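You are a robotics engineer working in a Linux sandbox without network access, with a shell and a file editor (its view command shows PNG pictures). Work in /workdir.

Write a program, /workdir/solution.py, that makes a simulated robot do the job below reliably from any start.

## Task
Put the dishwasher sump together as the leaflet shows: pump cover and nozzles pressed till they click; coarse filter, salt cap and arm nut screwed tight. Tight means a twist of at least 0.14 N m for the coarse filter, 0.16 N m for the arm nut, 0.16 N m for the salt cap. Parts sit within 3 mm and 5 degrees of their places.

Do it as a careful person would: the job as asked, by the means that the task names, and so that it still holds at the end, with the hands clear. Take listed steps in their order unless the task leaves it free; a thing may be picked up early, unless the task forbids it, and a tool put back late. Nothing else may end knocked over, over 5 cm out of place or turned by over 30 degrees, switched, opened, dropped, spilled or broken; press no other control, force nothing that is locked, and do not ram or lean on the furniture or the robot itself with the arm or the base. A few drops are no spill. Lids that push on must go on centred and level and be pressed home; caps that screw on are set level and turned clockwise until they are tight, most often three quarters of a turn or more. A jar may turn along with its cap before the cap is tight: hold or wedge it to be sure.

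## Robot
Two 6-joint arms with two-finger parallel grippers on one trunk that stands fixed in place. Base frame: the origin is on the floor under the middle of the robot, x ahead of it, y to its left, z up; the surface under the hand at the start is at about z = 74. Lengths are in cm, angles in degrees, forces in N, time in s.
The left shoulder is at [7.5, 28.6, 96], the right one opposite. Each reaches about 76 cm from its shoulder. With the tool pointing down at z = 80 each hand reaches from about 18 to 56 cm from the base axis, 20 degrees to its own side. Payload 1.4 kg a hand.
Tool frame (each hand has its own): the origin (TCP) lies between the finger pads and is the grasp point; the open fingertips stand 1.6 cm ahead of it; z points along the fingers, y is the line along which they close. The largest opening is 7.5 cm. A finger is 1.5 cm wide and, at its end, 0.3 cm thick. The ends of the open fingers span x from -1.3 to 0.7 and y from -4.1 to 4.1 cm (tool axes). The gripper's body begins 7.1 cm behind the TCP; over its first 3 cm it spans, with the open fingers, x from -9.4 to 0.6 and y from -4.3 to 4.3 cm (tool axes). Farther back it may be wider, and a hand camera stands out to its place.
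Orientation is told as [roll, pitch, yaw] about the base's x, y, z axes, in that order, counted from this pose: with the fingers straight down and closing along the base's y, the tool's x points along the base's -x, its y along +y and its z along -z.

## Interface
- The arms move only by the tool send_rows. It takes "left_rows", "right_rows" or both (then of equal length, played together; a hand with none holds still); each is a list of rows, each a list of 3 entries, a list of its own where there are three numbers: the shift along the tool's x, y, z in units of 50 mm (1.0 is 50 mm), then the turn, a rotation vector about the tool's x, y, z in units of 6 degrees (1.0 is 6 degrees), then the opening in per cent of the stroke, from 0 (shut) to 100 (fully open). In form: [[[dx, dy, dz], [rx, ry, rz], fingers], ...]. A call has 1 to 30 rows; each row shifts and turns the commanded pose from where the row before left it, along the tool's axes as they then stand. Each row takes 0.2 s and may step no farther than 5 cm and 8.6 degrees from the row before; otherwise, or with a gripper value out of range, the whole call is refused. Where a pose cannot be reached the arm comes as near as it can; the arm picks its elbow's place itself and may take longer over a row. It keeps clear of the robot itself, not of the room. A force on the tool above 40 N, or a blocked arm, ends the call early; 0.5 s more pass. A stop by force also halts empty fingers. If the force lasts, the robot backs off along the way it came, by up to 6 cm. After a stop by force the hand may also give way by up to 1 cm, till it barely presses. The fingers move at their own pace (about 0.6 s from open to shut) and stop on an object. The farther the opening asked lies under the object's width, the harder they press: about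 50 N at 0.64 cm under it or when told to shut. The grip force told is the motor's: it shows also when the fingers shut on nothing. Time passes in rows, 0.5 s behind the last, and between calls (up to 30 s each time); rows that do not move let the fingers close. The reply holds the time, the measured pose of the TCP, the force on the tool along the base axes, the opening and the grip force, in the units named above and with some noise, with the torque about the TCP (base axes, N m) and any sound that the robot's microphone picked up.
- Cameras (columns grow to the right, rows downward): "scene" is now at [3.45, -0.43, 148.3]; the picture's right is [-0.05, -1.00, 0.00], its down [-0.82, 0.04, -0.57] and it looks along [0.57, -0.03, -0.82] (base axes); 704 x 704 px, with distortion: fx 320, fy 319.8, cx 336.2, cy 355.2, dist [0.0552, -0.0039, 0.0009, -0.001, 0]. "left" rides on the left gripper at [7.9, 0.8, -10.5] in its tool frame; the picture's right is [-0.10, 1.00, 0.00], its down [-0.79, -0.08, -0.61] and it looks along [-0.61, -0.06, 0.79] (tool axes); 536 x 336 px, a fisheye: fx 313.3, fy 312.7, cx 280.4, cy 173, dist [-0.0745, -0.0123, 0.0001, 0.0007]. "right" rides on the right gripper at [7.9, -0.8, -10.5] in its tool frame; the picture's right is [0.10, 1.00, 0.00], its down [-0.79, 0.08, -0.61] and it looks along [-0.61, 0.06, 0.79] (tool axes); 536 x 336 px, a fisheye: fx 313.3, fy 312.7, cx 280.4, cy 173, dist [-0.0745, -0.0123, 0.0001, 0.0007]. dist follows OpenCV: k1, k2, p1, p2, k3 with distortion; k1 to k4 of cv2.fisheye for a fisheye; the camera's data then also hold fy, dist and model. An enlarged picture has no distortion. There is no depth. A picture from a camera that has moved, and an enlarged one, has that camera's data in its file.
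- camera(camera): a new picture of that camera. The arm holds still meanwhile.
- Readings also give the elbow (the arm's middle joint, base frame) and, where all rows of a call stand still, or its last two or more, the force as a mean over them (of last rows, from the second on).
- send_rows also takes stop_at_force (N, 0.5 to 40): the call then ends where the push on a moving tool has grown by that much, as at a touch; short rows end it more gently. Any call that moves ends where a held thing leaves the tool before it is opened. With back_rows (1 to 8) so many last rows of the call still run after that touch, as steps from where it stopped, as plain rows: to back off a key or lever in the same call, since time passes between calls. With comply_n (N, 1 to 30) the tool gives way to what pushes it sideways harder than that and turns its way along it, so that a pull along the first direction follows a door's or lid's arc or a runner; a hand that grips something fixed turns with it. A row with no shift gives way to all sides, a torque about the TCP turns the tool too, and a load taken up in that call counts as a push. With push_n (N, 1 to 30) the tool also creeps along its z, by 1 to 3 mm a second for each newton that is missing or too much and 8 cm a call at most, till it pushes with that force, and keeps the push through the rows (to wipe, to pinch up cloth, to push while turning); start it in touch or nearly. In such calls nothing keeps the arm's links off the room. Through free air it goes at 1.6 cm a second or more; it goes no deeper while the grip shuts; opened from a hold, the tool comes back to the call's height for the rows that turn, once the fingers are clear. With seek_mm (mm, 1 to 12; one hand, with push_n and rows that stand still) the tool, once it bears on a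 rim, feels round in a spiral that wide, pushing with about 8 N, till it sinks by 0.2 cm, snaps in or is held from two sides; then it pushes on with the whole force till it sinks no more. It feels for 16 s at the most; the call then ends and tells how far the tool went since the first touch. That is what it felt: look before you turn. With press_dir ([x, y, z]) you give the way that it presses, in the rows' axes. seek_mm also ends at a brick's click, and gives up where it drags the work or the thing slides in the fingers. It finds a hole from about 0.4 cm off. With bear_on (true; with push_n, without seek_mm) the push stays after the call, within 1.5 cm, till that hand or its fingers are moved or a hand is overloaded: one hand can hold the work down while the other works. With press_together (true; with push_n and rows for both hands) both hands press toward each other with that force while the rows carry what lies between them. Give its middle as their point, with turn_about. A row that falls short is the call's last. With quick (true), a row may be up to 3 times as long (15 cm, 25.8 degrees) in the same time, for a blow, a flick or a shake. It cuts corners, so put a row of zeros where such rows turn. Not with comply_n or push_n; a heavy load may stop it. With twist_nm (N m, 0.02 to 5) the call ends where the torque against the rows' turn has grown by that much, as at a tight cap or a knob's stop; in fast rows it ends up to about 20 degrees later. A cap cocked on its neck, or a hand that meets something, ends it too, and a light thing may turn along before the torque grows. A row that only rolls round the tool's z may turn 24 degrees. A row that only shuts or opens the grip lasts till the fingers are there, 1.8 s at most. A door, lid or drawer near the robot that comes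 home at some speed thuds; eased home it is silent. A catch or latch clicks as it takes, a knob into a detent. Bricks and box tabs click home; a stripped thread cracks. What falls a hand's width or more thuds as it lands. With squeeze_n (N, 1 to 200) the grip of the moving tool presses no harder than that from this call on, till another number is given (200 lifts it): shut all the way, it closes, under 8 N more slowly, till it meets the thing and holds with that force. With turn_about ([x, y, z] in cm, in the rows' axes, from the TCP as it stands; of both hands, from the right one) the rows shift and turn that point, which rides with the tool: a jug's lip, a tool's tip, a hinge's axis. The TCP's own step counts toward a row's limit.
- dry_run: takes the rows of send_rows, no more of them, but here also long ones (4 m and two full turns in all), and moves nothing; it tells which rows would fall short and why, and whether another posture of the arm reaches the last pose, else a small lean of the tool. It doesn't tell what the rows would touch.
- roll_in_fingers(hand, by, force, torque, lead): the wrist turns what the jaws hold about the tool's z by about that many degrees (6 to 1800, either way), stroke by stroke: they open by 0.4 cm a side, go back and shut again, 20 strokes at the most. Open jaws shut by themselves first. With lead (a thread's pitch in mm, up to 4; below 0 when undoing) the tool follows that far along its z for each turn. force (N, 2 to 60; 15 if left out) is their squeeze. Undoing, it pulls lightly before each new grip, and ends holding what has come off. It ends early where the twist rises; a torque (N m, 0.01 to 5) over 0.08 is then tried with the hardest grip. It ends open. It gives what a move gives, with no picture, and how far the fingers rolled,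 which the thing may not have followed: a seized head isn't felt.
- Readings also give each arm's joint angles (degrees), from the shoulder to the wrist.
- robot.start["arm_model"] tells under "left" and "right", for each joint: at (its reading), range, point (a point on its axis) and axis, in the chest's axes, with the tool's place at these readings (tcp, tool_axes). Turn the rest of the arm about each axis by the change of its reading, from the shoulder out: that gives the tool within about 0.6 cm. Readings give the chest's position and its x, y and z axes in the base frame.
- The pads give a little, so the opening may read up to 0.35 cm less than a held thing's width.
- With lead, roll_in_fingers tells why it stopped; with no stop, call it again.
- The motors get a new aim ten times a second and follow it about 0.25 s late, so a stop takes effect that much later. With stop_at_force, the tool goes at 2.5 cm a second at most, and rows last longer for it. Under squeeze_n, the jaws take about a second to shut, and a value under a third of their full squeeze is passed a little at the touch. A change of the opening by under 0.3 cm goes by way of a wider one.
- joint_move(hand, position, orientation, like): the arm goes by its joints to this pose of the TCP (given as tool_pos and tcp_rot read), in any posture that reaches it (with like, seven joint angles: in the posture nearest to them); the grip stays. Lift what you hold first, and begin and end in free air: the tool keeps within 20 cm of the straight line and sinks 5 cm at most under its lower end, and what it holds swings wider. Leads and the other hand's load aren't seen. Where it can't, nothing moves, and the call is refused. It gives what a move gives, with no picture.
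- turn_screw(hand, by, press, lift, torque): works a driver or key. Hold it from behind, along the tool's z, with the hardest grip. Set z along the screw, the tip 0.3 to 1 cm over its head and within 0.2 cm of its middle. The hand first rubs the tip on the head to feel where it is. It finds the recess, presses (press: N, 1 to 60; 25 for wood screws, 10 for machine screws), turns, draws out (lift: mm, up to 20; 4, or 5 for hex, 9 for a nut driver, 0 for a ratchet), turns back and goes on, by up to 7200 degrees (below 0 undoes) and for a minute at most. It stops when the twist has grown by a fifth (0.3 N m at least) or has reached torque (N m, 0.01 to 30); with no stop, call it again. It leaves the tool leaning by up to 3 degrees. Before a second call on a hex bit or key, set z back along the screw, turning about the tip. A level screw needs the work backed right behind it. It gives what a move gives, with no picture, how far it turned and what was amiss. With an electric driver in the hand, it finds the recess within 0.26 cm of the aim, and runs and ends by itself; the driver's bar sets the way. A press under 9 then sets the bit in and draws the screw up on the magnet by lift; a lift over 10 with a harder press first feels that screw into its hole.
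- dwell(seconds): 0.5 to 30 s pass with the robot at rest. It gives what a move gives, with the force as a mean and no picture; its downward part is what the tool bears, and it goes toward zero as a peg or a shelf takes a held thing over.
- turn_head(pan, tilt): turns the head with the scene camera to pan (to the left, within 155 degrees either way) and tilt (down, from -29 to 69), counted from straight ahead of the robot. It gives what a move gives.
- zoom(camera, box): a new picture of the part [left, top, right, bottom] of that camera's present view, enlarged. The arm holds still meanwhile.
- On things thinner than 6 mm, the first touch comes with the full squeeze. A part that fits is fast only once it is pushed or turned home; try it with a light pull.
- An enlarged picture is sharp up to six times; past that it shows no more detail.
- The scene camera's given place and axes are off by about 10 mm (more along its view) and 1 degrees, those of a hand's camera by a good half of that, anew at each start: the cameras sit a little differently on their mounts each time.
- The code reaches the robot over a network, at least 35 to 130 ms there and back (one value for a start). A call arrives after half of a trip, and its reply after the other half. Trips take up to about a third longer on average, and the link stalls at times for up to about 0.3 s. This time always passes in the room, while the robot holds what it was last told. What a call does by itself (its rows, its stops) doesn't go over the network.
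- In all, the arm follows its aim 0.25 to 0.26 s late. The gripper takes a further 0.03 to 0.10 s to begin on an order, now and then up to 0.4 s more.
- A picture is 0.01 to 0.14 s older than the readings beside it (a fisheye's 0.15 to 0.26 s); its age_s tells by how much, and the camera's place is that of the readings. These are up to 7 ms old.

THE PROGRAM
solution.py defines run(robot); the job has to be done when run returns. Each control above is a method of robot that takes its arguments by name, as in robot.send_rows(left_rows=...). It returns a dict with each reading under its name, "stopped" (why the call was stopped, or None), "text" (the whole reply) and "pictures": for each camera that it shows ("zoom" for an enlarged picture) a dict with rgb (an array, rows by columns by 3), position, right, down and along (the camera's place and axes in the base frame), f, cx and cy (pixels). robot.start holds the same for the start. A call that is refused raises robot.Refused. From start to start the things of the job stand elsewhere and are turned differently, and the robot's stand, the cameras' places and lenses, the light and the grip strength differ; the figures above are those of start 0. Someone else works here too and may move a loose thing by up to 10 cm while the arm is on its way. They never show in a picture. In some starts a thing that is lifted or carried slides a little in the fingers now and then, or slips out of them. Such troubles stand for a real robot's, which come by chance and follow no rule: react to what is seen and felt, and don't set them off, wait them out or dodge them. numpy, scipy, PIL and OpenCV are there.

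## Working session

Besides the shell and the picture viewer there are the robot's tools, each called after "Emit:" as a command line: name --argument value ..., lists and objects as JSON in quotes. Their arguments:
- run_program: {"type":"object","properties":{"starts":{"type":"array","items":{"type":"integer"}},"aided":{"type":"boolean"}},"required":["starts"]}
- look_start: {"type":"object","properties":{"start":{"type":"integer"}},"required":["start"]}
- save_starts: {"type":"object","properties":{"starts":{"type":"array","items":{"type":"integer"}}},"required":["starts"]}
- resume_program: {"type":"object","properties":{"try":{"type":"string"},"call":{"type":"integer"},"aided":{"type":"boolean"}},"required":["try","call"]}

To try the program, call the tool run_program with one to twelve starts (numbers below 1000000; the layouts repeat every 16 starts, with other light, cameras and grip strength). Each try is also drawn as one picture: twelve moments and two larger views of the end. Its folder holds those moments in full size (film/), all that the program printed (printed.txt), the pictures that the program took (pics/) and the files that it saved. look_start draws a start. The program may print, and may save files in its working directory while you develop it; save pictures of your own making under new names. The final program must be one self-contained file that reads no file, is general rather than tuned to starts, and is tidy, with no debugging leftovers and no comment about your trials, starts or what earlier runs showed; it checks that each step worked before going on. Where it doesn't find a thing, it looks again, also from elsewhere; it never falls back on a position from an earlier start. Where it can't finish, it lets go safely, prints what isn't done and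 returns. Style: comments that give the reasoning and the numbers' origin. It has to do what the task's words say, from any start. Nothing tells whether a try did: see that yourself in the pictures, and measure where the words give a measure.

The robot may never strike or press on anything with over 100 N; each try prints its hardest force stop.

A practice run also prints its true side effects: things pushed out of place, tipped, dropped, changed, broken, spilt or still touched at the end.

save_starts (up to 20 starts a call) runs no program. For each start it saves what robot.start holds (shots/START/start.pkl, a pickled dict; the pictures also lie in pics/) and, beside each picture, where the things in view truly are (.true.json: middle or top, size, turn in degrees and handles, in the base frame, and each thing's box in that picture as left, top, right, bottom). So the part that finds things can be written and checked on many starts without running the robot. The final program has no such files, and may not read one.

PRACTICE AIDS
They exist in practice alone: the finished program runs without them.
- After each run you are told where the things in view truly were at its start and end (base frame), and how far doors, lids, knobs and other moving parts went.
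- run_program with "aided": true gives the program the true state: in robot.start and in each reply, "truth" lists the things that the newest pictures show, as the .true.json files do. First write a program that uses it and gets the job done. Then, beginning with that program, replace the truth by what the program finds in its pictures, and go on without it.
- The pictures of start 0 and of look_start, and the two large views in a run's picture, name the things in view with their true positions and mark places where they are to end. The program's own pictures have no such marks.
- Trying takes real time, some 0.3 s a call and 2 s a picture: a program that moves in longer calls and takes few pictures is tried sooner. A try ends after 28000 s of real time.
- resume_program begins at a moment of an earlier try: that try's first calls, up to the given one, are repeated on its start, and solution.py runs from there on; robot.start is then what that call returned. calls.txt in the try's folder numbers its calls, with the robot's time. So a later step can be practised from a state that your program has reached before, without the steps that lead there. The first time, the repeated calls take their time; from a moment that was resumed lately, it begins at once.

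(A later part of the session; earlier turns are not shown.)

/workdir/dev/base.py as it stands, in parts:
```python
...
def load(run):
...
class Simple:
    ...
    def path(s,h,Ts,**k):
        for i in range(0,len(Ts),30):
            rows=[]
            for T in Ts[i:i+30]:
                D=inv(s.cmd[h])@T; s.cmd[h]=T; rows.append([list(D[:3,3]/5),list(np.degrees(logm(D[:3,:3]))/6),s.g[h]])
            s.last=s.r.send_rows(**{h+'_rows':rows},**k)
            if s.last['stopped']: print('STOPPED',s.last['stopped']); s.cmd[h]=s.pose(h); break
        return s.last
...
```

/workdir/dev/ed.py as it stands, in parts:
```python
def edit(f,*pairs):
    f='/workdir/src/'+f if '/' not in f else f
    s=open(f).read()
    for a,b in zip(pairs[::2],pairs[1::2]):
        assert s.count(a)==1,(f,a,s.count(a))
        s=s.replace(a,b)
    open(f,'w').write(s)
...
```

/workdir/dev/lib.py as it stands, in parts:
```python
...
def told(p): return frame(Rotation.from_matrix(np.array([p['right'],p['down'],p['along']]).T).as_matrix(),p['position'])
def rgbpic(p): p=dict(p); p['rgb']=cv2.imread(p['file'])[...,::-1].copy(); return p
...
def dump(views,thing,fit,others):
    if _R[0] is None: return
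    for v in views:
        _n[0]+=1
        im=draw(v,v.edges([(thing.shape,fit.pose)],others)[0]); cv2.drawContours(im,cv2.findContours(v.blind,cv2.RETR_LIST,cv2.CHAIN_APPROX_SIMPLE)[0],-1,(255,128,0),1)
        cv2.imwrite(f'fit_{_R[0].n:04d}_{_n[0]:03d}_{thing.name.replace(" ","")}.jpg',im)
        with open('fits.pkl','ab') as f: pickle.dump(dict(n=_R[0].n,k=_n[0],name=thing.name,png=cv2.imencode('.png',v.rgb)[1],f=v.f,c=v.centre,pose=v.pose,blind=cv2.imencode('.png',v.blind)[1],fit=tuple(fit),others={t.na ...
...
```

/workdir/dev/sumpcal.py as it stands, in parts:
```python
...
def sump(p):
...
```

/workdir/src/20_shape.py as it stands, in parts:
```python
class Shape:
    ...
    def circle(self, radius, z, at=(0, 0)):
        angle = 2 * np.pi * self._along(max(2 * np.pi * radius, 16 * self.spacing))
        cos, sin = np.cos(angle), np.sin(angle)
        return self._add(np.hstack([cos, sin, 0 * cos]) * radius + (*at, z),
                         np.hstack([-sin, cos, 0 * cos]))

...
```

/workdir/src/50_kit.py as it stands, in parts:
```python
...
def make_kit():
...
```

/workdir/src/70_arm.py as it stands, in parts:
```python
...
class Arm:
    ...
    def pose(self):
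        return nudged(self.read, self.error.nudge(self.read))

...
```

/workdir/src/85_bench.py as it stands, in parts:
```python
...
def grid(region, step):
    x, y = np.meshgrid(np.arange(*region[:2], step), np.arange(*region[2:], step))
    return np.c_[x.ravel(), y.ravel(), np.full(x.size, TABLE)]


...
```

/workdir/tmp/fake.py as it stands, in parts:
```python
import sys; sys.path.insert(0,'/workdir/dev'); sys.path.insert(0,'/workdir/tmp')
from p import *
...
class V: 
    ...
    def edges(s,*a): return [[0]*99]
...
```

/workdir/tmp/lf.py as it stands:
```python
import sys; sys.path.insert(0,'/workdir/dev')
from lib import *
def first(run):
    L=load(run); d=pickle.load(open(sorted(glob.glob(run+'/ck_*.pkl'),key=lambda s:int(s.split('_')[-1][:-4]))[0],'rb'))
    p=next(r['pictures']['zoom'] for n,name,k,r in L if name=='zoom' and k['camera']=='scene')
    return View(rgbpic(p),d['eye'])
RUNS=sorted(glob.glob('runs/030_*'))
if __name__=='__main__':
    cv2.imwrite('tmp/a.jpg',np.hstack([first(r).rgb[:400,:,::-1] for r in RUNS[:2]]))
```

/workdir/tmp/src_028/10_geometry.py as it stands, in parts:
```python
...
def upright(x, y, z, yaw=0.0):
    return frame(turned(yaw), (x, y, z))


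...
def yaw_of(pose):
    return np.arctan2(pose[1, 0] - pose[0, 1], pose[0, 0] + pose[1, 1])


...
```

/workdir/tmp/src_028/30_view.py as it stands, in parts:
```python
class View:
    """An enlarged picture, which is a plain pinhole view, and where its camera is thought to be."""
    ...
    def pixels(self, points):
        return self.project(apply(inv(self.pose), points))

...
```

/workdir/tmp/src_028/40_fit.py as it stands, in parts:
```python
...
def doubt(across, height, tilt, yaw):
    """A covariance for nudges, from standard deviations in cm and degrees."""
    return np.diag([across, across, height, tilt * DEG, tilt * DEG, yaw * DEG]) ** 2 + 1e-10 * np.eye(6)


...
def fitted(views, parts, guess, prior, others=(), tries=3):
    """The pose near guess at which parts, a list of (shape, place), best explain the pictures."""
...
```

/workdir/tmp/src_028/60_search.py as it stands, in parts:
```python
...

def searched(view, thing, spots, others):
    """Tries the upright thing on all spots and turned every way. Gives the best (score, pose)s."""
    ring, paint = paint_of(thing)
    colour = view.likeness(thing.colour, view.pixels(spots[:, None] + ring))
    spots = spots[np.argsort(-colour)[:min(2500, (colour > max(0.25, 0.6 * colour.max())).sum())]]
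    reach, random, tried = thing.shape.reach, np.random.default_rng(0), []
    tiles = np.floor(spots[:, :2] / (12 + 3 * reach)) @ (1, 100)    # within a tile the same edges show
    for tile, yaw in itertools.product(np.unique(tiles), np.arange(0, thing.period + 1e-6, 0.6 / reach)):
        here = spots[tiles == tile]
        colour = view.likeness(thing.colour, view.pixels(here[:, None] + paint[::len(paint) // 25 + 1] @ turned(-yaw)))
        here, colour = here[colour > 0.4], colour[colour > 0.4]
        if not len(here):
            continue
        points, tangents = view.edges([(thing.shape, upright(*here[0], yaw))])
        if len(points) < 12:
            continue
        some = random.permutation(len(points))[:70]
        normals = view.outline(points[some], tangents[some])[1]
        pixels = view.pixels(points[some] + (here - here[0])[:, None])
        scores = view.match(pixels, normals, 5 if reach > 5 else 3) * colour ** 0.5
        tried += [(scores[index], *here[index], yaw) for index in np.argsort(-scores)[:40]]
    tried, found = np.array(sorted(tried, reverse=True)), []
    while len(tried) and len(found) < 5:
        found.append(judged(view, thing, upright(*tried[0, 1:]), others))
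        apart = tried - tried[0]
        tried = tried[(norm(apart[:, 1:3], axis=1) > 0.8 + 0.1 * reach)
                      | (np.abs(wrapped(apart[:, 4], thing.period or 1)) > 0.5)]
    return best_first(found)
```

```bash
cd /workdir && python - <<'E'
import sys; sys.path.insert(0,'dev')
from ed import *
edit('src/60_search.py','''def searched(view, thing, spots, others):
    """Tries the upright thing on all spots and turned every way. Gives the best (score, pose)s."""''','''def searched(view, thing, spots, others, yaws=None):
    """Tries the upright thing on all spots, turned every way or between two yaws. Gives the best (score, pose)s."""''',
'''    for tile, yaw in itertools.product(np.unique(tiles), np.arange(0, thing.period + 1e-6, 0.6 / reach)):''',
'''    for tile, yaw in itertools.product(np.unique(tiles), np.arange(*yaws or (0, thing.period + 1e-6), 0.6 / reach)):''')
E
cat > tmp/t7.py <<'E'
import sys; sys.path.insert(0,'/workdir/tmp')
from lf import *
K=make_kit(); out={}; ims=[]
runs=RUNS+sorted(glob.glob('runs/031_*')+glob.glob('runs/028_*')+glob.glob('runs/022_*'))
for r in runs:
    try: L=load(r); p=next(x['pictures']['zoom'] for n,name,k,x in L if name=='zoom' and k['camera']=='scene')
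    except Exception as e: print(r,'skip',e); continue
    v=View(rgbpic(p),told(p)); t=time.time()
    f=searched(v,K['leaflet'],grid((62,92,-34,22),.5),[],(-125*DEG,-55*DEG)); print(r,['%.2f %s %d'%(s,P[:2,3].round(),yaw_of(P)/DEG) for s,P in f[:3]],round(time.time()-t,1)); 
    n=int(r.split('start')[1])%16
    if n not in out:
        im=np.ascontiguousarray(v.rgb[:,:,::-1]).copy()
        pts,_=v.edges([(K['leaflet'].shape,f[0][1])])
        for q in v.pixels(pts): cv2.circle(im,(int(q[0]),int(q[1])),2,(0,0,255),-1)
        ims.append(cv2.resize(im[:int(im.shape[0]*0.55)],(480,264)))
    out[n]=f[0][1]
pickle.dump(out,open('tmp/leaflets.pkl','wb'))
while len(ims)%4: ims.append(0*ims[0])
cv2.imwrite('tmp/a.jpg',np.vstack([np.hstack(ims[i:i+4]) for i in range(0,len(ims),4)]))
E
cat dev/lib.py | head -40; python tmp/t7.py
```

```text
import sys,contextlib,itertools,collections,functools,dataclasses; sys.path.insert(0,'/workdir/dev'); sys.path.insert(0,'/workdir')
from base import *
from mont import mont
from scipy.spatial.transform import Rotation
from scipy.linalg import block_diag
_F=[None]
def note(*a): print(*[round(float(x),3) if isinstance(x,(float,np.floating)) else x for x in a],flush=True,file=_F[0])
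U=np.array([1,1,1,57.3,57.3,57.3])
for _f in sorted(glob.glob('/workdir/src/*.py')): exec(compile(open(_f).read(),_f,'exec'))
def told(p): return frame(Rotation.from_matrix(np.array([p['right'],p['down'],p['along']]).T).as_matrix(),p['position'])
def rgbpic(p): p=dict(p); p['rgb']=cv2.imread(p['file'])[...,::-1].copy(); return p
def draw(v,pts,col=(0,0,255),im=None,s=1):
    if im is None: im=cv2.resize(v.rgb[...,::-1].copy(),None,fx=s,fy=s,interpolation=cv2.INTER_CUBIC)
    for u in v.pixels(pts): cv2.circle(im,tuple(np.clip(((u+.5)*s-.5)*16,-1e6,1e6).astype(int).tolist()),10,col,-1,cv2.LINE_AA,4)
    return im
_n=[0]; _R=[None]
def dump(views,thing,fit,others):
    if _R[0] is None: return
    for v in views:
        _n[0]+=1
        im=draw(v,v.edges([(thing.shape,fit.pose)],others)[0]); cv2.drawContours(im,cv2.findContours(v.blind,cv2.RETR_LIST,cv2.CHAIN_APPROX_SIMPLE)[0],-1,(255,128,0),1)
        cv2.imwrite(f'fit_{_R[0].n:04d}_{_n[0]:03d}_{thing.name.replace(" ","")}.jpg',im)
        with open('fits.pkl','ab') as f: pickle.dump(dict(n=_R[0].n,k=_n[0],name=thing.name,png=cv2.imencode('.png',v.rgb)[1],f=v.f,c=v.centre,pose=v.pose,blind=cv2.imencode('.png',v.blind)[1],fit=tuple(fit),others={t.name:t.pose for t in _R[0].job.things.values() if t.pose is not None and t is not thing}),f)
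def fits(run):
    if not os.path.exists(run+'/fits.pkl'): return
    with open(run+'/fits.pkl','rb') as f:
        while True:
            try: yield pickle.load(f)
            except EOFError: return
def viewof(d):
    v=View(dict(rgb=cv2.imdecode(d['png'],1),f=d['f'],cx=d['c'][0]+.5,cy=d['c'][1]+.5),d['pose']); v.blind=cv2.imdecode(d['blind'],0); return v
def checkpoint(J,tag):
    d=dict(eye=J.eye,lens=J.lens,things={n:t.pose for n,t in J.things.items()},loose=[t.name for t in J.loose],fast=[t.name for t in J.things.values() if t.fast],left=J.left,arms={h:{k:(v.name if k=='load' and v else v) for k,v in a.__dict__.items() if k not in('robot','reply')} for h,a in J.arms.items()})
    pickle.dump(d,open(f'ck_{J.robot.n}.pkl','wb')); note('CK',J.robot.n,tag,'t=%.0f cpu=%.0f sim=%.0f'%(time.time()-J.t0,time.process_time(),J.robot.last.get('time_s',0)))
def make(cls,robot,resume=None):
    R=Logged(robot); _R[0]=R; _F[0]=open('notes.txt','w')
    if resume:
        st=pickle.load(open('/workdir/shots/0/start.pkl','rb')); R.start={**st,**{k:v for k,v in robot.start.items() if k!='pictures'}}
    J=cls(R); R.job=J; J.t0=time.time()
    if resume:
runs/030_start114 ['0.83 [78.  3.] -94', '0.53 [ 91. -13.] -92', '0.51 [76.  3.] -103'] 1.6
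runs/030_start116 ['0.86 [80.  5.] -94', '0.49 [88.  4.] -87', '0.44 [92. -2.] -99'] 1.4
runs/030_start117 ['0.71 [ 76. -15.] -75', '0.51 [ 74. -15.] -67', '0.50 [ 89. -14.] -83'] 1.1
runs/030_start118 ['0.83 [ 76. -20.] -86', '0.51 [ 89. -20.] -91', '0.48 [ 80. -20.] -92'] 1.0
runs/030_start119 ['0.75 [79.  5.] -82', '0.52 [90.  2.] -55', '0.48 [87. -2.] -86'] 1.1
runs/030_start120 ['0.87 [ 77. -16.] -75', '0.49 [ 92. -13.] -60', '0.48 [ 87. -15.] -89'] 1.0
runs/030_start121 ['0.78 [ 80. -13.] -94', '0.54 [ 86. -14.] -96', '0.50 [ 91. -12.] -108'] 1.1
runs/030_start124 ['0.76 [ 72. -17.] -92', '0.54 [ 88. -16.] -94', '0.50 [ 69. -17.] -88'] 1.0
runs/022_start106 skip [Errno 2] No such file or directory: 'runs/022_start106/log.pkl'
runs/022_start107 skip [Errno 2] No such file or directory: 'runs/022_start107/log.pkl'
runs/022_start109 skip [Errno 2] No such file or directory: 'runs/022_start109/log.pkl'
runs/022_start110 skip [Errno 2] No such file or directory: 'runs/022_start110/log.pkl'
runs/022_start111 skip [Errno 2] No such file or directory: 'runs/022_start111/log.pkl'
runs/022_start96 skip [Errno 2] No such file or directory: 'runs/022_start96/log.pkl'
runs/022_start97 skip [Errno 2] No such file or directory: 'runs/022_start97/log.pkl'
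runs/022_start99 skip [Errno 2] No such file or directory: 'runs/022_start99/log.pkl'
runs/028_start0 ['0.70 [ 78. -12.] -87', '0.58 [ 92. -21.] -85', '0.48 [ 90. -12.] -94'] 1.1
runs/028_start1 ['0.77 [72. -1.] -89', '0.61 [89. -4.] -91', '0.60 [85. -8.] -90'] 1.1
runs/028_start2 ['0.71 [77.  8.] -94', '0.53 [74.  9.] -105', '0.51 [87.  6.] -96'] 1.2
runs/028_start3 ['0.79 [ 79. -12.] -99', '0.53 [ 87. -16.] -94', '0.53 [ 92. -17.] -111'] 1.1
runs/028_start4 ['0.83 [78.  5.] -93', '0.82 [78.  5.] -93', '0.58 [91. -1.] -92'] 1.1
runs/028_start5 ['0.75 [ 74. -15.] -76', '0.52 [ 89. -16.] -96', '0.51 [ 92. -12.] -62'] 1.0
runs/028_start6 ['0.80 [ 74. -21.] -86', '0.61 [ 71. -21.] -84', '0.49 [ 77. -21.] -93'] 1.3
runs/028_start7 ['0.61 [81.  4.] -79', '0.53 [ 91. -13.] -87', '0.51 [91.  1.] -64'] 1.5
runs/031_start10 ['0.72 [ 74. -19.] -72', '0.55 [ 91. -16.] -58', '0.53 [ 72. -20.] -66'] 1.4
runs/031_start11 ['0.75 [77. -2.] -87', '0.60 [91. -9.] -86', '0.47 [76. -3.] -79'] 1.5
runs/031_start12 ['0.78 [ 70. -20.] -91', '0.69 [ 74. -20.] -91', '0.62 [ 69. -20.] -88'] 1.4
runs/031_start13 ['0.58 [ 91. -15.] -95', '0.58 [ 84. -10.] -90', '0.57 [ 86. -14.] -92'] 1.5
runs/031_start14 ['0.63 [ 78. -21.] -74', '0.54 [ 76. -21.] -68', '0.50 [ 89. -21.] -90'] 1.4
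runs/031_start15 ['0.70 [80. -8.] -89', '0.63 [84. -8.] -86', '0.58 [88. -9.] -91'] 1.5
runs/031_start8 ['0.74 [ 80. -17.] -76', '0.59 [ 77. -17.] -75', '0.52 [ 92. -15.] -71'] 1.4
runs/031_start9 ['0.63 [ 86. -15.] -94', '0.55 [ 89. -17.] -85', '0.54 [ 83. -15.] -92'] 1.5
```

View /workdir/tmp/a.jpg

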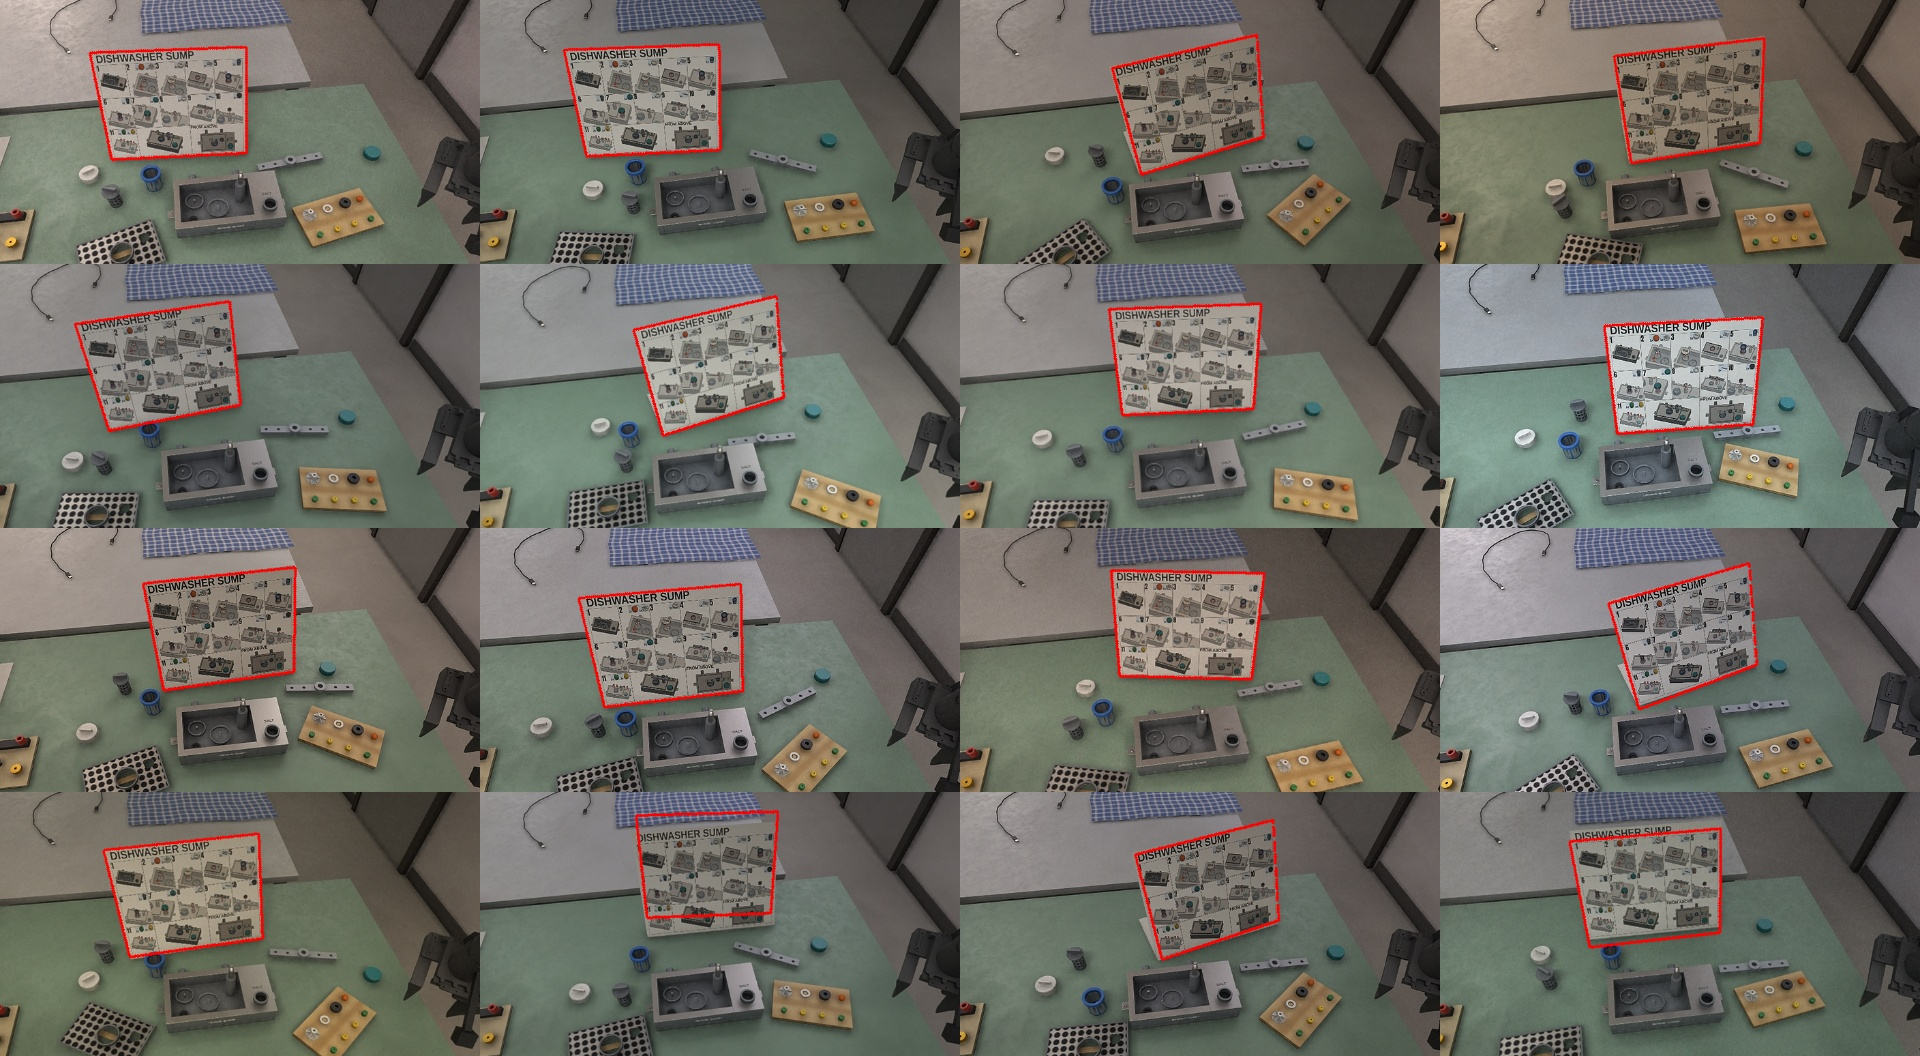

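```bash
cd /workdir && cat > tmp/t7.py <<'E'
import sys; sys.path.insert(0,'/workdir/tmp')
from lf import *
K=make_kit(); out={}; ims=[]
runs=RUNS+sorted(glob.glob('runs/031_*')+glob.glob('runs/028_*')+glob.glob('runs/029_*')+glob.glob('runs/027_*')+glob.glob('runs/021_*')+glob.glob('runs/020_*'))
for r in runs:
    try:
        L=load(r); ps=[x['pictures']['zoom'] for n,name,k,x in L if name=='zoom' and k['camera']=='scene'][:2]
    except Exception as e: print(r,'skip',e); continue
    v=View(rgbpic(ps[0]),told(ps[0])); sump=K['sump']
    guess=searched(v,sump,grid((32,66,-26,14),.6),[])[0][1]
    view=View(rgbpic(ps[1]),told(ps[1]))
    prior = doubt(0.3, 0.3, 1.2, 1); prior[:3, :3] += 2 * np.outer(view.pose[:3, 2], view.pose[:3, 2])
    fit = fitted([view], [(sump.shape, np.eye(4))], guess, prior)
    sp=upright(*guess[:2, 3], TABLE, yaw_of(fit.pose)); v=View(rgbpic(ps[0]),sp@inv(fit.pose)@v.pose)
    t=time.time()
    f=searched(v,K['leaflet'],grid((62,92,-34,22),.5),[],(-125*DEG,-55*DEG))
    n=int(r.split('start')[1])%16
    C=upright(48.98,-7.23,74,-np.pi/2)@inv(sp)
    print('%2d'%n,r,['%.2f %s %d'%(s,(C@P)[:2,3].round(),yaw_of(C@P)/DEG) for s,P in f[:3]],round(time.time()-t,1)); 
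    out[n]=C@f[0][1]
pickle.dump(out,open('tmp/leaflets.pkl','wb'))
E
python tmp/t7.py | sort -n
```

```text
 0 runs/028_start0 ['0.83 [76. -9.] -86', '0.54 [ 90. -18.] -87', '0.43 [78. -9.] -91'] 1.5
runs/020_start18 skip list index out of range
runs/020_start20 skip list index out of range
runs/020_start21 skip list index out of range
runs/020_start22 skip list index out of range
runs/020_start23 skip list index out of range
runs/020_start25 skip list index out of range
runs/020_start26 skip list index out of range
runs/020_start28 skip list index out of range
runs/021_start19 skip list index out of range
runs/021_start21 skip list index out of range
runs/021_start23 skip list index out of range
runs/021_start24 skip list index out of range
runs/021_start26 skip list index out of range
runs/021_start27 skip list index out of range
runs/021_start29 skip list index out of range
runs/021_start33 skip list index out of range
runs/021_start42 skip list index out of range
runs/021_start46 skip list index out of range
runs/027_start24 skip list index out of range
runs/029_start0 skip [Errno 2] No such file or directory: 'runs/029_start0/log.pkl'
 1 runs/028_start1 ['0.74 [73. -2.] -88', '0.65 [ 87. -10.] -88', '0.61 [91. -6.] -89'] 1.6
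 2 runs/028_start2 ['0.77 [77.  5.] -93', '0.59 [90. -2.] -93', '0.51 [92.  2.] -98'] 1.5
 2 runs/030_start114 ['0.77 [77.  5.] -93', '0.59 [ 91. -11.] -89', '0.55 [86.  3.] -91'] 1.2
 3 runs/028_start3 ['0.80 [ 81. -11.] -100', '0.60 [ 86. -13.] -99', '0.51 [ 84. -11.] -107'] 1.5
 4 runs/028_start4 ['0.76 [78.  6.] -94', '0.57 [91. -1.] -94', '0.43 [75.  6.] -103'] 1.5
 4 runs/030_start116 ['0.78 [78.  6.] -94', '0.48 [88.  9.] -96', '0.45 [75.  7.] -104'] 1.0
 5 runs/028_start5 ['0.81 [ 75. -15.] -78', '0.54 [ 73. -15.] -69', '0.52 [ 90. -17.] -89'] 1.4
 5 runs/030_start117 ['0.71 [ 75. -15.] -78', '0.53 [ 73. -15.] -68', '0.48 [ 88. -13.] -85'] 1.0
 6 runs/028_start6 ['0.73 [ 74. -20.] -86', '0.59 [ 89. -21.] -93', '0.52 [ 91. -26.] -85'] 1.4
 6 runs/030_start118 ['0.70 [ 74. -20.] -86', '0.51 [ 89. -15.] -92', '0.42 [ 84. -21.] -110'] 1.0
 7 runs/028_start7 ['0.72 [80.  3.] -82', '0.49 [91.  5.] -105', '0.46 [86.  4.] -86'] 1.4
 7 runs/030_start119 ['0.75 [80.  3.] -82', '0.59 [86.  3.] -83', '0.50 [87. -5.] -85'] 1.1
 8 runs/030_start120 ['0.71 [ 79. -15.] -76', '0.53 [ 90. -15.] -89', '0.50 [ 77. -15.] -69'] 1.5
 8 runs/031_start8 ['0.76 [ 80. -15.] -76', '0.55 [ 90. -15.] -90', '0.52 [ 77. -16.] -68'] 1.5
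 9 runs/030_start121 ['0.80 [ 81. -12.] -94', '0.58 [ 87. -12.] -96', '0.53 [ 92. -11.] -110'] 1.3
 9 runs/031_start9 ['0.84 [ 81. -12.] -94', '0.61 [ 87. -13.] -94', '0.60 [ 90. -13.] -92'] 1.6
10 runs/031_start10 ['0.71 [ 76. -19.] -74', '0.55 [ 74. -19.] -67', '0.51 [ 87. -19.] -88'] 1.4
11 runs/031_start11 ['0.79 [77. -3.] -86', '0.58 [ 91. -11.] -85', '0.51 [89. -2.] -79'] 1.5
12 runs/030_start124 ['0.80 [ 71. -19.] -92', '0.50 [ 86. -25.] -94', '0.46 [ 69. -20.] -81'] 1.1
12 runs/031_start12 ['0.76 [ 71. -19.] -92', '0.51 [ 69. -20.] -84', '0.49 [86. -6.] -92'] 1.4
13 runs/031_start13 ['0.66 [ 82. -13.] -89', '0.54 [ 86. -13.] -94', '0.53 [ 88. -12.] -104'] 1.5
14 runs/031_start14 ['0.72 [ 75. -21.] -76', '0.54 [ 73. -21.] -67', '0.52 [ 89. -21.] -88'] 1.6
15 runs/031_start15 ['0.70 [89. -8.] -90', '0.65 [86. -8.] -96', '0.62 [83. -8.] -87'] 1.6
```

```bash
cd /workdir && cat tmp/p.py; cat src/80_plan.py; cat tmp/fake.py
```

```text
import sys; sys.path.insert(0,'/workdir/dev')
from lib import *
import lib
lib._F[0]=open('/dev/null','w')
def layout(i):
    R=type('R',(),dict(start=pickle.load(open(f'/workdir/shots/{i}/start.pkl','rb')))); J=Job(R); seen={}
    for f in glob.glob(f'/workdir/shots/{i}/pics/*.true.json'):
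        d=json.load(open(f)); d=d if isinstance(d,list) else d.get('things',d)
        for t in d: seen[t['name'],tuple(t['centre'])]=t
    for t in seen.values():
        for k in J.things.values():
            if k.name.rstrip(' 12')==t['name'] and k.pose is None:
                k.pose=upright(*t['centre'][:2],t['foot_top_z'][0],t['yaw']*DEG)@upright(*((.5,-.5,0) if k.name=='flat sieve' else (0,0,0))); break
    J.sump.pose=upright(48.98,-7.23,74,-np.pi/2)
    if i<12:
        P=pickle.load(open(f'/workdir/tmp/lay{i}.pkl','rb'))
        for n,k in J.things.items():
            if n in P and (k.pose is None or 'nozzle ' in n): k.pose=J.sump.pose@inv(P['sump'])@P[n]
    return J
if __name__=='__main__':
  for i in map(int,sys.argv[1:]):
    J=layout(i); t=time.time(); o=[]
    for s in STEPS:
        k=J.things[s.part]; tag=s.part.split()[-1][:3] if s.mate=='sump' and 'filter' not in s.part else s.part[:3]
        if k.pose is None: o.append(tag+':?')
        else:
          for r in range(4):
            try: p,w,place=J.next_move(k,shifted(J.seat_of(s),UP*s.thread),s.thread>0)
            except Mishap as e: o.append(tag+':NONE'); break
            o.append(f"{tag}:{'' if place is None else 'F' if w is k else 'B('+w.name+')'}{p.arm.side[0]}{p.cost:.0f}/{np.arccos(-p.grasp[2,2])/DEG:.0f}")
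            if place is None: break
            w.pose=place
        k.pose=J.seat_of(s); J.loose.remove(k)
        if s.thread and i<2: o.append(str(np.round(np.array(stroke_for(p.arm,k,J.models(k)))/DEG)))
    print(i,*o,round(time.time()-t,1),flush=True)
    if i==0:
        bar=J.things['nozzle arm']; P=bar.pose
        for y in (-80,-40,-20,-5,5,20,40):
            p=planned(J.arms.values(),bar,P@upright(0,0,0,y*DEG),J.models(bar),grips=[Grip(2.45,.4,RIB_SIDES,s*6.55) for s in(-1,1)]); print(y,round(p.cost,1),p.arm and p.arm.side,end='; ')


# ----------------------------------------------------------------------------------------------
# Choosing grasps and ways that keep the hand clear and the arm away from its limits.
# ----------------------------------------------------------------------------------------------
PINCH = np.array([0, 0, 1.0])    # the parts are low, so they are held near the fingertips
TIPS = np.array([(0.65, 0, 1.58), (-0.63, 0, 1.79)])
PLAY = 0.5                       # between each open pad and the part
FULL_STRETCH = 50.7              # of 51.6 cm: the readings go astray as the elbow straightens
SEATING_PITCH = 37 * DEG         # leaning more, the camera sees the seats too much from the side
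ASKEW = np.sin(27 * DEG)         # closing less level than this, the fingers cannot come from above
YAW_STEP = 10 * DEG
FIRST_STROKE, STROKE = 60 * DEG, 100 * DEG    # of screwing; the first is made in the carrying grasp
# The robot keeps its hands out of a box round the camera's mast: 16 by 13.5 cm to either side and up
# to z = 86, by dry_run. 2.5 cm are added for the error of the scene camera.
TRUNK = Shape(4).box(18.5, 16, TABLE, 88), np.eye(4)


def hand_balls(opening):
    """The hand as balls (x, y, z, radius) in the tool's frame, as measured on side views."""
    balls = []
    for side, z in itertools.product((-1, 1), (1.65, 0.9, 0, -1.1, -2.4, -3.8, -5.2, -6.6)):
        x0, x1, _, thick = (np.interp(-z, -FINGER[:, 0], column) for column in FINGER[:, 1:].T)
        balls += [(x, side * (opening / 2 + thick / 2), z - min(thick / 2, 0.15), thick / 2)
                  for x in np.linspace(x0 + thick / 2, x1 - thick / 2, int((x1 - x0) / (0.9 + thick)) + 2)]
    balls += [(x, y, -8.1, 1.5) for x in (-8.8, -6.1, -3.3, -0.6) for y in (-3.8, -1.3, 1.3, 3.8)]    # rail
    balls += [(-4.4, 0, -12, 3.6), (-4.4, 0, -18, 5.5), (-4.4, 0, -24, 6)]                             # wrist
    balls += [(x, 0, -12, 1.2) for x in (1, 3.5, 6, 8.5)]                                              # stalk
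    balls += [(x, y, z, 0) for x, z in ((10.15, -12.2), (8.46, -10.3)) for y in (-2, 0, 2)]            # camera
    balls = np.array(balls)
    balls[:, 3] += 0.03 * norm(balls[:, [0, 2]] - PINCH[[0, 2]], axis=1)    # for 1.7 degrees of doubt
    return balls


def gaps(balls, poses, obstacles, floor=TABLE):
    """For each pose and ball: the gap to the floor or the nearest obstacle, if that is within 3 cm."""
    poses = np.asarray(poses)
    centres = balls[:, :3] @ poses[:, :3, :3].transpose(0, 2, 1) + poses[:, None, :3, 3]
    nearest = centres[..., 2] - floor
    for shape, pose in obstacles:
        hull = apply(pose, shape.hull)
        margin = balls[:, 3:] + 3
        close = ((centres > hull.min(0) - margin) & (centres < hull.max(0) + margin)).all(-1)
        if close.any():
            nearest[close] = np.minimum(nearest[close], shape.distance(apply(inv(pose), centres[close])))
    return nearest - balls[:, 3]


def balls_of(thing, pose=np.eye(4)):
    return np.pad(apply(pose, thing.shape.hull), ((0, 0), (0, 1)))


def feasible(arm, poses, margin=7 * DEG):
    """Whether the wrist keeps this far inside its joints' ranges; folded tighter, the arm meets itself."""
    stretch, pitch, yaw, roll = arm.posture(poses)
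    return ((np.abs(pitch) < 88 * DEG - margin) & (np.abs(yaw) < 82 * DEG - margin)
            & (np.abs(roll) < 113 * DEG - margin) & (stretch > 20) & (stretch < FULL_STRETCH)
            & (norm((poses @ arm.mount)[:, :2, 3] - arm.base[:2], axis=1) > 16))


def strain(arm, poses, opening, obstacles):
    """How awkward each tool pose is: about 1 for each mild drawback, infinite where it won't do."""
    poses = np.asarray(poses)
    stretch, pitch, _, roll = arm.posture(poses)
    fine = feasible(arm, poses)
    cost = ((np.maximum(stretch - 45, 0) / 2.5) ** 2 + (np.maximum(26 - stretch, 0) / 3) ** 2
            + (roll / (50 * DEG)) ** 2 + (np.maximum(pitch - 74 * DEG, 0) / (7 * DEG)) ** 2)
    cost[~fine] = np.inf
    if fine.any():
        gap = gaps(hand_balls(min(opening, OPEN)), poses[fine], [*obstacles, TRUNK])
        cost[fine] += np.where(gap.min(1) > 0.02, 0.6 * np.exp(-np.abs(gap) / 0.4).sum(1), np.inf)
    return cost


def blindness(arm, poses, top, obstacles):
    """The cost of other things hiding a part's top from the camera, 2.5 cm above each tool pose."""
    eyes = (poses @ arm.mount)[:, :3, 3] + 2.5 * UP
    targets = top + np.array([-1, 0, 1])[:, None, None] * poses[:, :3, 1]
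    points = targets + np.linspace(0.1, 1, 14)[:, None, None, None] * (eyes - targets)
    gap = gaps(np.pad(points.reshape(-1, 3), ((0, 0), (0, 1))), [np.eye(4)], obstacles)
    return 8 * (gap.reshape(points.shape[:-1]).min(0) < 0.6).sum(0)


def lean_cost(pitch):
    """At 10 degrees the TCP is right under the wrist, so that pressing down does not tip the hand."""
    return ((pitch - 10 * DEG) / (16 * DEG)) ** 2


def grasp(grip, pitch, yaw):
    """The tool's pose in the frame of the upright thing."""
    axes = leaning(yaw, pitch)
    return frame(axes, (grip.along, 0, grip.lowest - ((TIPS - PINCH) @ axes[2]).min()) - axes @ PINCH)


def way_out(tool):
    """The most upward direction in which the open fingers slide off what lies between them."""
    return unit(UP - tool[2, 1] * tool[:3, 1])


# grasp: the tool in the thing's frame; seat: the thing's pose at the end, if one was asked for.
Plan = collections.namedtuple("Plan", "cost arm width grasp seat", defaults=(np.inf, None, None, None, None))
TURNS = np.array([upright(0, 0, 0, yaw) for yaw in np.arange(0, 2 * np.pi - 0.01, YAW_STEP)])


def planned(arms, thing, pose, obstacles, seat=None, screwed=False, grips=None):
    """The best way to take the thing from pose and, in the same grasp, to set it on seat.

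    A thing that is to be screwed may be set on turned any way, but needs room for a first stroke."""
    best = Plan()
    repeat = 1 if screwed else max(1, round(thing.period / YAW_STEP))
    for arm, grip in itertools.product(arms, grips or [grip for grip in thing.grips if grip.seats or seat is None]):
        chosen = np.round(np.array(grip.yaws) / YAW_STEP).astype(int) if grip.yaws else np.arange(len(TURNS))
        shifts, opening = np.arange(0, len(TURNS), repeat), grip.width + 2 * PLAY
        top = apply(pose, 2 * thing.shape.middle + (grip.along, 0, 0))
        for pitch in np.arange(-6 * DEG, 66 * DEG if seat is None else SEATING_PITCH, 3 * DEG):
            if lean_cost(pitch) > best.cost:
                continue
            grasps = upright(grip.along, 0, 0) @ TURNS @ grasp(grip._replace(along=0), pitch, 0)
            poses = pose @ grasps[chosen]
            taking = lean_cost(pitch) + strain(arm, poses, opening, obstacles)
            taking[np.abs(poses[:, 2, 1]) > ASKEW] = np.inf
            if taking.min() >= best.cost:
                continue
            taking += blindness(arm, poses, top, obstacles)
            for axes in thing.tried:    # what went wrong is tried again some 20 degrees differently
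                taking += 2 * np.exp(-((poses[:, :3, :3] - axes) ** 2).sum((1, 2)) / 0.15)
            setting = np.zeros(len(TURNS)) if seat is None else strain(arm, seat @ grasps, opening, obstacles)
            if screwed:
                setting = np.mean([np.roll(setting, back) for back in range(round(FIRST_STROKE / YAW_STEP) + 1)], 0)
            total = taking[:, None] + setting[(chosen[:, None] + shifts) % len(TURNS)]
            which, shift = np.unravel_index(total.argmin(), total.shape)
            if total.min() < best.cost:
                best = Plan(total.min(), arm, grip.width, grasps[chosen[which]],
                            None if seat is None else seat @ TURNS[shifts[shift]])
    return best


def stroke_for(arm, thing, obstacles):
    """The pitch, and the yaw to start from, at which the hand turns the thing most easily."""
    grip, count, options = thing.grips[0], round(STROKE / YAW_STEP) + 1, []
    for pitch in np.arange(10, 41, 4) * DEG:
        poses = upright(*thing.pose[:3, 3]) @ TURNS @ grasp(grip, pitch, 0)
        cost = strain(arm, poses, grip.width + 2 * PLAY, obstacles)
        cost = lean_cost(pitch) + np.mean([np.roll(cost, back) for back in range(count)], 0)
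        options.append((cost.min(), pitch, cost.argmin() * YAW_STEP))
    if min(options)[0] == np.inf:
        raise Mishap(f"the {arm.side} hand has no room to turn the {thing.name}")
    return min(options)[1:]


def within_reach(arm, pose, spare=0.0):
    """The pose, drawn in until the arm has this much length to spare, and leant out to ease the wrist."""
    ahead = unit((pose[:3, 3] - arm.base) * (1, 1, 0))
    for _ in range(4):
        stretch, pitch = arm.posture(pose)[:2]
        far, bent = max(0, stretch + spare - FULL_STRETCH), max(0, pitch - (86 - 3 * spare) * DEG)
        if not far and not bent:
            break
        pose = nudged(pose, np.r_[-far * ahead, 0.7 * bent * np.cross(ahead, UP)])
    return pose


def way_to(arm, goal, obstacles):
    """Up, across and down: poses along a way on which hand and load clear everything by 2 cm."""
    start, balls = arm.pose, hand_balls(max(arm.width, arm.opening))
    if arm.load:
        balls = np.vstack([balls, balls_of(arm.load, arm.hold)])
    for height in max(start[2, 3], goal[2, 3]) + np.arange(0, 20, 1.0):
        up, over = (within_reach(arm, shifted(end, UP * (height - end[2, 3])), 0.5) for end in (start, goal))
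        across = between(up, over, 1.0)
        if not feasible(arm, np.array(across), 0).all():    # then by way of an easy pose
            halfway = turned(arm.bearing((up + over)[:3, 3] / 2)) @ (42, 0, height) + arm.base
            easy = within_reach(arm, frame(leaning(arm.bearing(halfway), 35 * DEG), halfway), 3)
            across = between(up, easy, 1.0) + between(easy, over, 1.0)
        if gaps(balls, [up, *across], [*obstacles, TRUNK]).min() > 2:
            break
    way = [*between(start, up, 2.8), *across[1:-1:2], over, *between(over, goal, 2.8)]
    return [within_reach(arm, pose) for pose in way]
import sys; sys.path.insert(0,'/workdir/dev'); sys.path.insert(0,'/workdir/tmp')
from p import *
lib._F[0]=open('/workdir/tmp/fake.txt','w')
class Fake:
    class Refused(Exception): pass
    def __init__(s,J):
        s.J=J; s.start=J.robot.start; s.r=dict(s.start); s.P={h:a.read for h,a in J.arms.items()}; s.n=0; s.turn=collections.Counter(); s.t=0; s.pics=0; s.last=s.r
    def send_rows(s,twist_nm=None,squeeze_n=None,**k):
        (h,rows),=k.items(); h=h[:-5]; a=s.J.arms[h]; r=s.r; r.update(stopped=None,text='',heard=''); s.n+=1; s.t+=.2*len(rows)+.6; assert 0<len(rows)<31; json.dumps(rows)
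        st=a.load and next(x for x in STEPS if x.part==a.load.name)
        for d,w,g in rows:
            assert norm(d)<=1 and norm(w)*6<=8.6 and 0<=g<=100,(d,w,g)
            s.P[h]=s.P[h]@frame(rotation(np.array(w)*6*DEG),np.array(d)*5)
            if twist_nm:
                s.turn[st.part]+=norm(w)*6
                if s.turn[st.part]>360*st.thread/st.lead: r['stopped']='the torque grew'; break
        P=nudged(s.P[h],-a.thrust); P=shifted(P,UP*a.thrust[2])
        if st:
            seat=s.J.seat_of(st); L=P@a.hold; z=L[2,3]-seat[2,3]-max(0,st.thread-s.turn[st.part]/360*st.lead)
            if norm((L-seat)[:2,3])<1 and (z<0 or s.turn[st.part]): P=shifted(P,-UP*z); r['heard']='snap' if z<-1 and st.clicks else ''
            elif L[2,3]<TABLE: P=shifted(P,UP*(TABLE-L[2,3]))
        r[h+'_tool_pos']=P[:3,3]; r[h+'_tcp_rot']=Rotation.from_matrix(P[:3,:3]@DOWN).as_euler('xyz',degrees=True)
        if g>0: r[h+'_gripper_width']=g*.075
        elif squeeze_n==22:
            f=sys._getframe(3).f_locals; r[h+'_gripper_width']=f['width']-.1
        return dict(r)
    def joint_move(s,hand,position,orientation,like): s.P[hand]=frame(rot(orientation),position); return dict(s.r,stopped=None)
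    def camera(s,camera): return s.r
class V: 
    def __init__(s): s.pose=np.eye(4)
    def edges(s,*a): return [[0]*99]
def look(s,p): s.robot.pics+=1; return V()
Arm.look=look; lib.fitted=lambda views,parts,guess,prior,others=(),tries=3: Fit(guess,.9,doubt(.02,.02,.1,.1),100); lib.checkpoint=lambda J,t: note('CK',t,J.robot.t,J.robot.n,J.robot.pics)
lib.mat_tints=lambda *a:0
Job.begin=lambda s:None; Job.survey=lambda s,*a:None
for i in map(int,sys.argv[1:]):
    J=layout(i); R=J.robot=Fake(J)
    for a in J.arms.values(): a.robot=R
    J.run(); print(i,R.t,R.n,R.pics)
```

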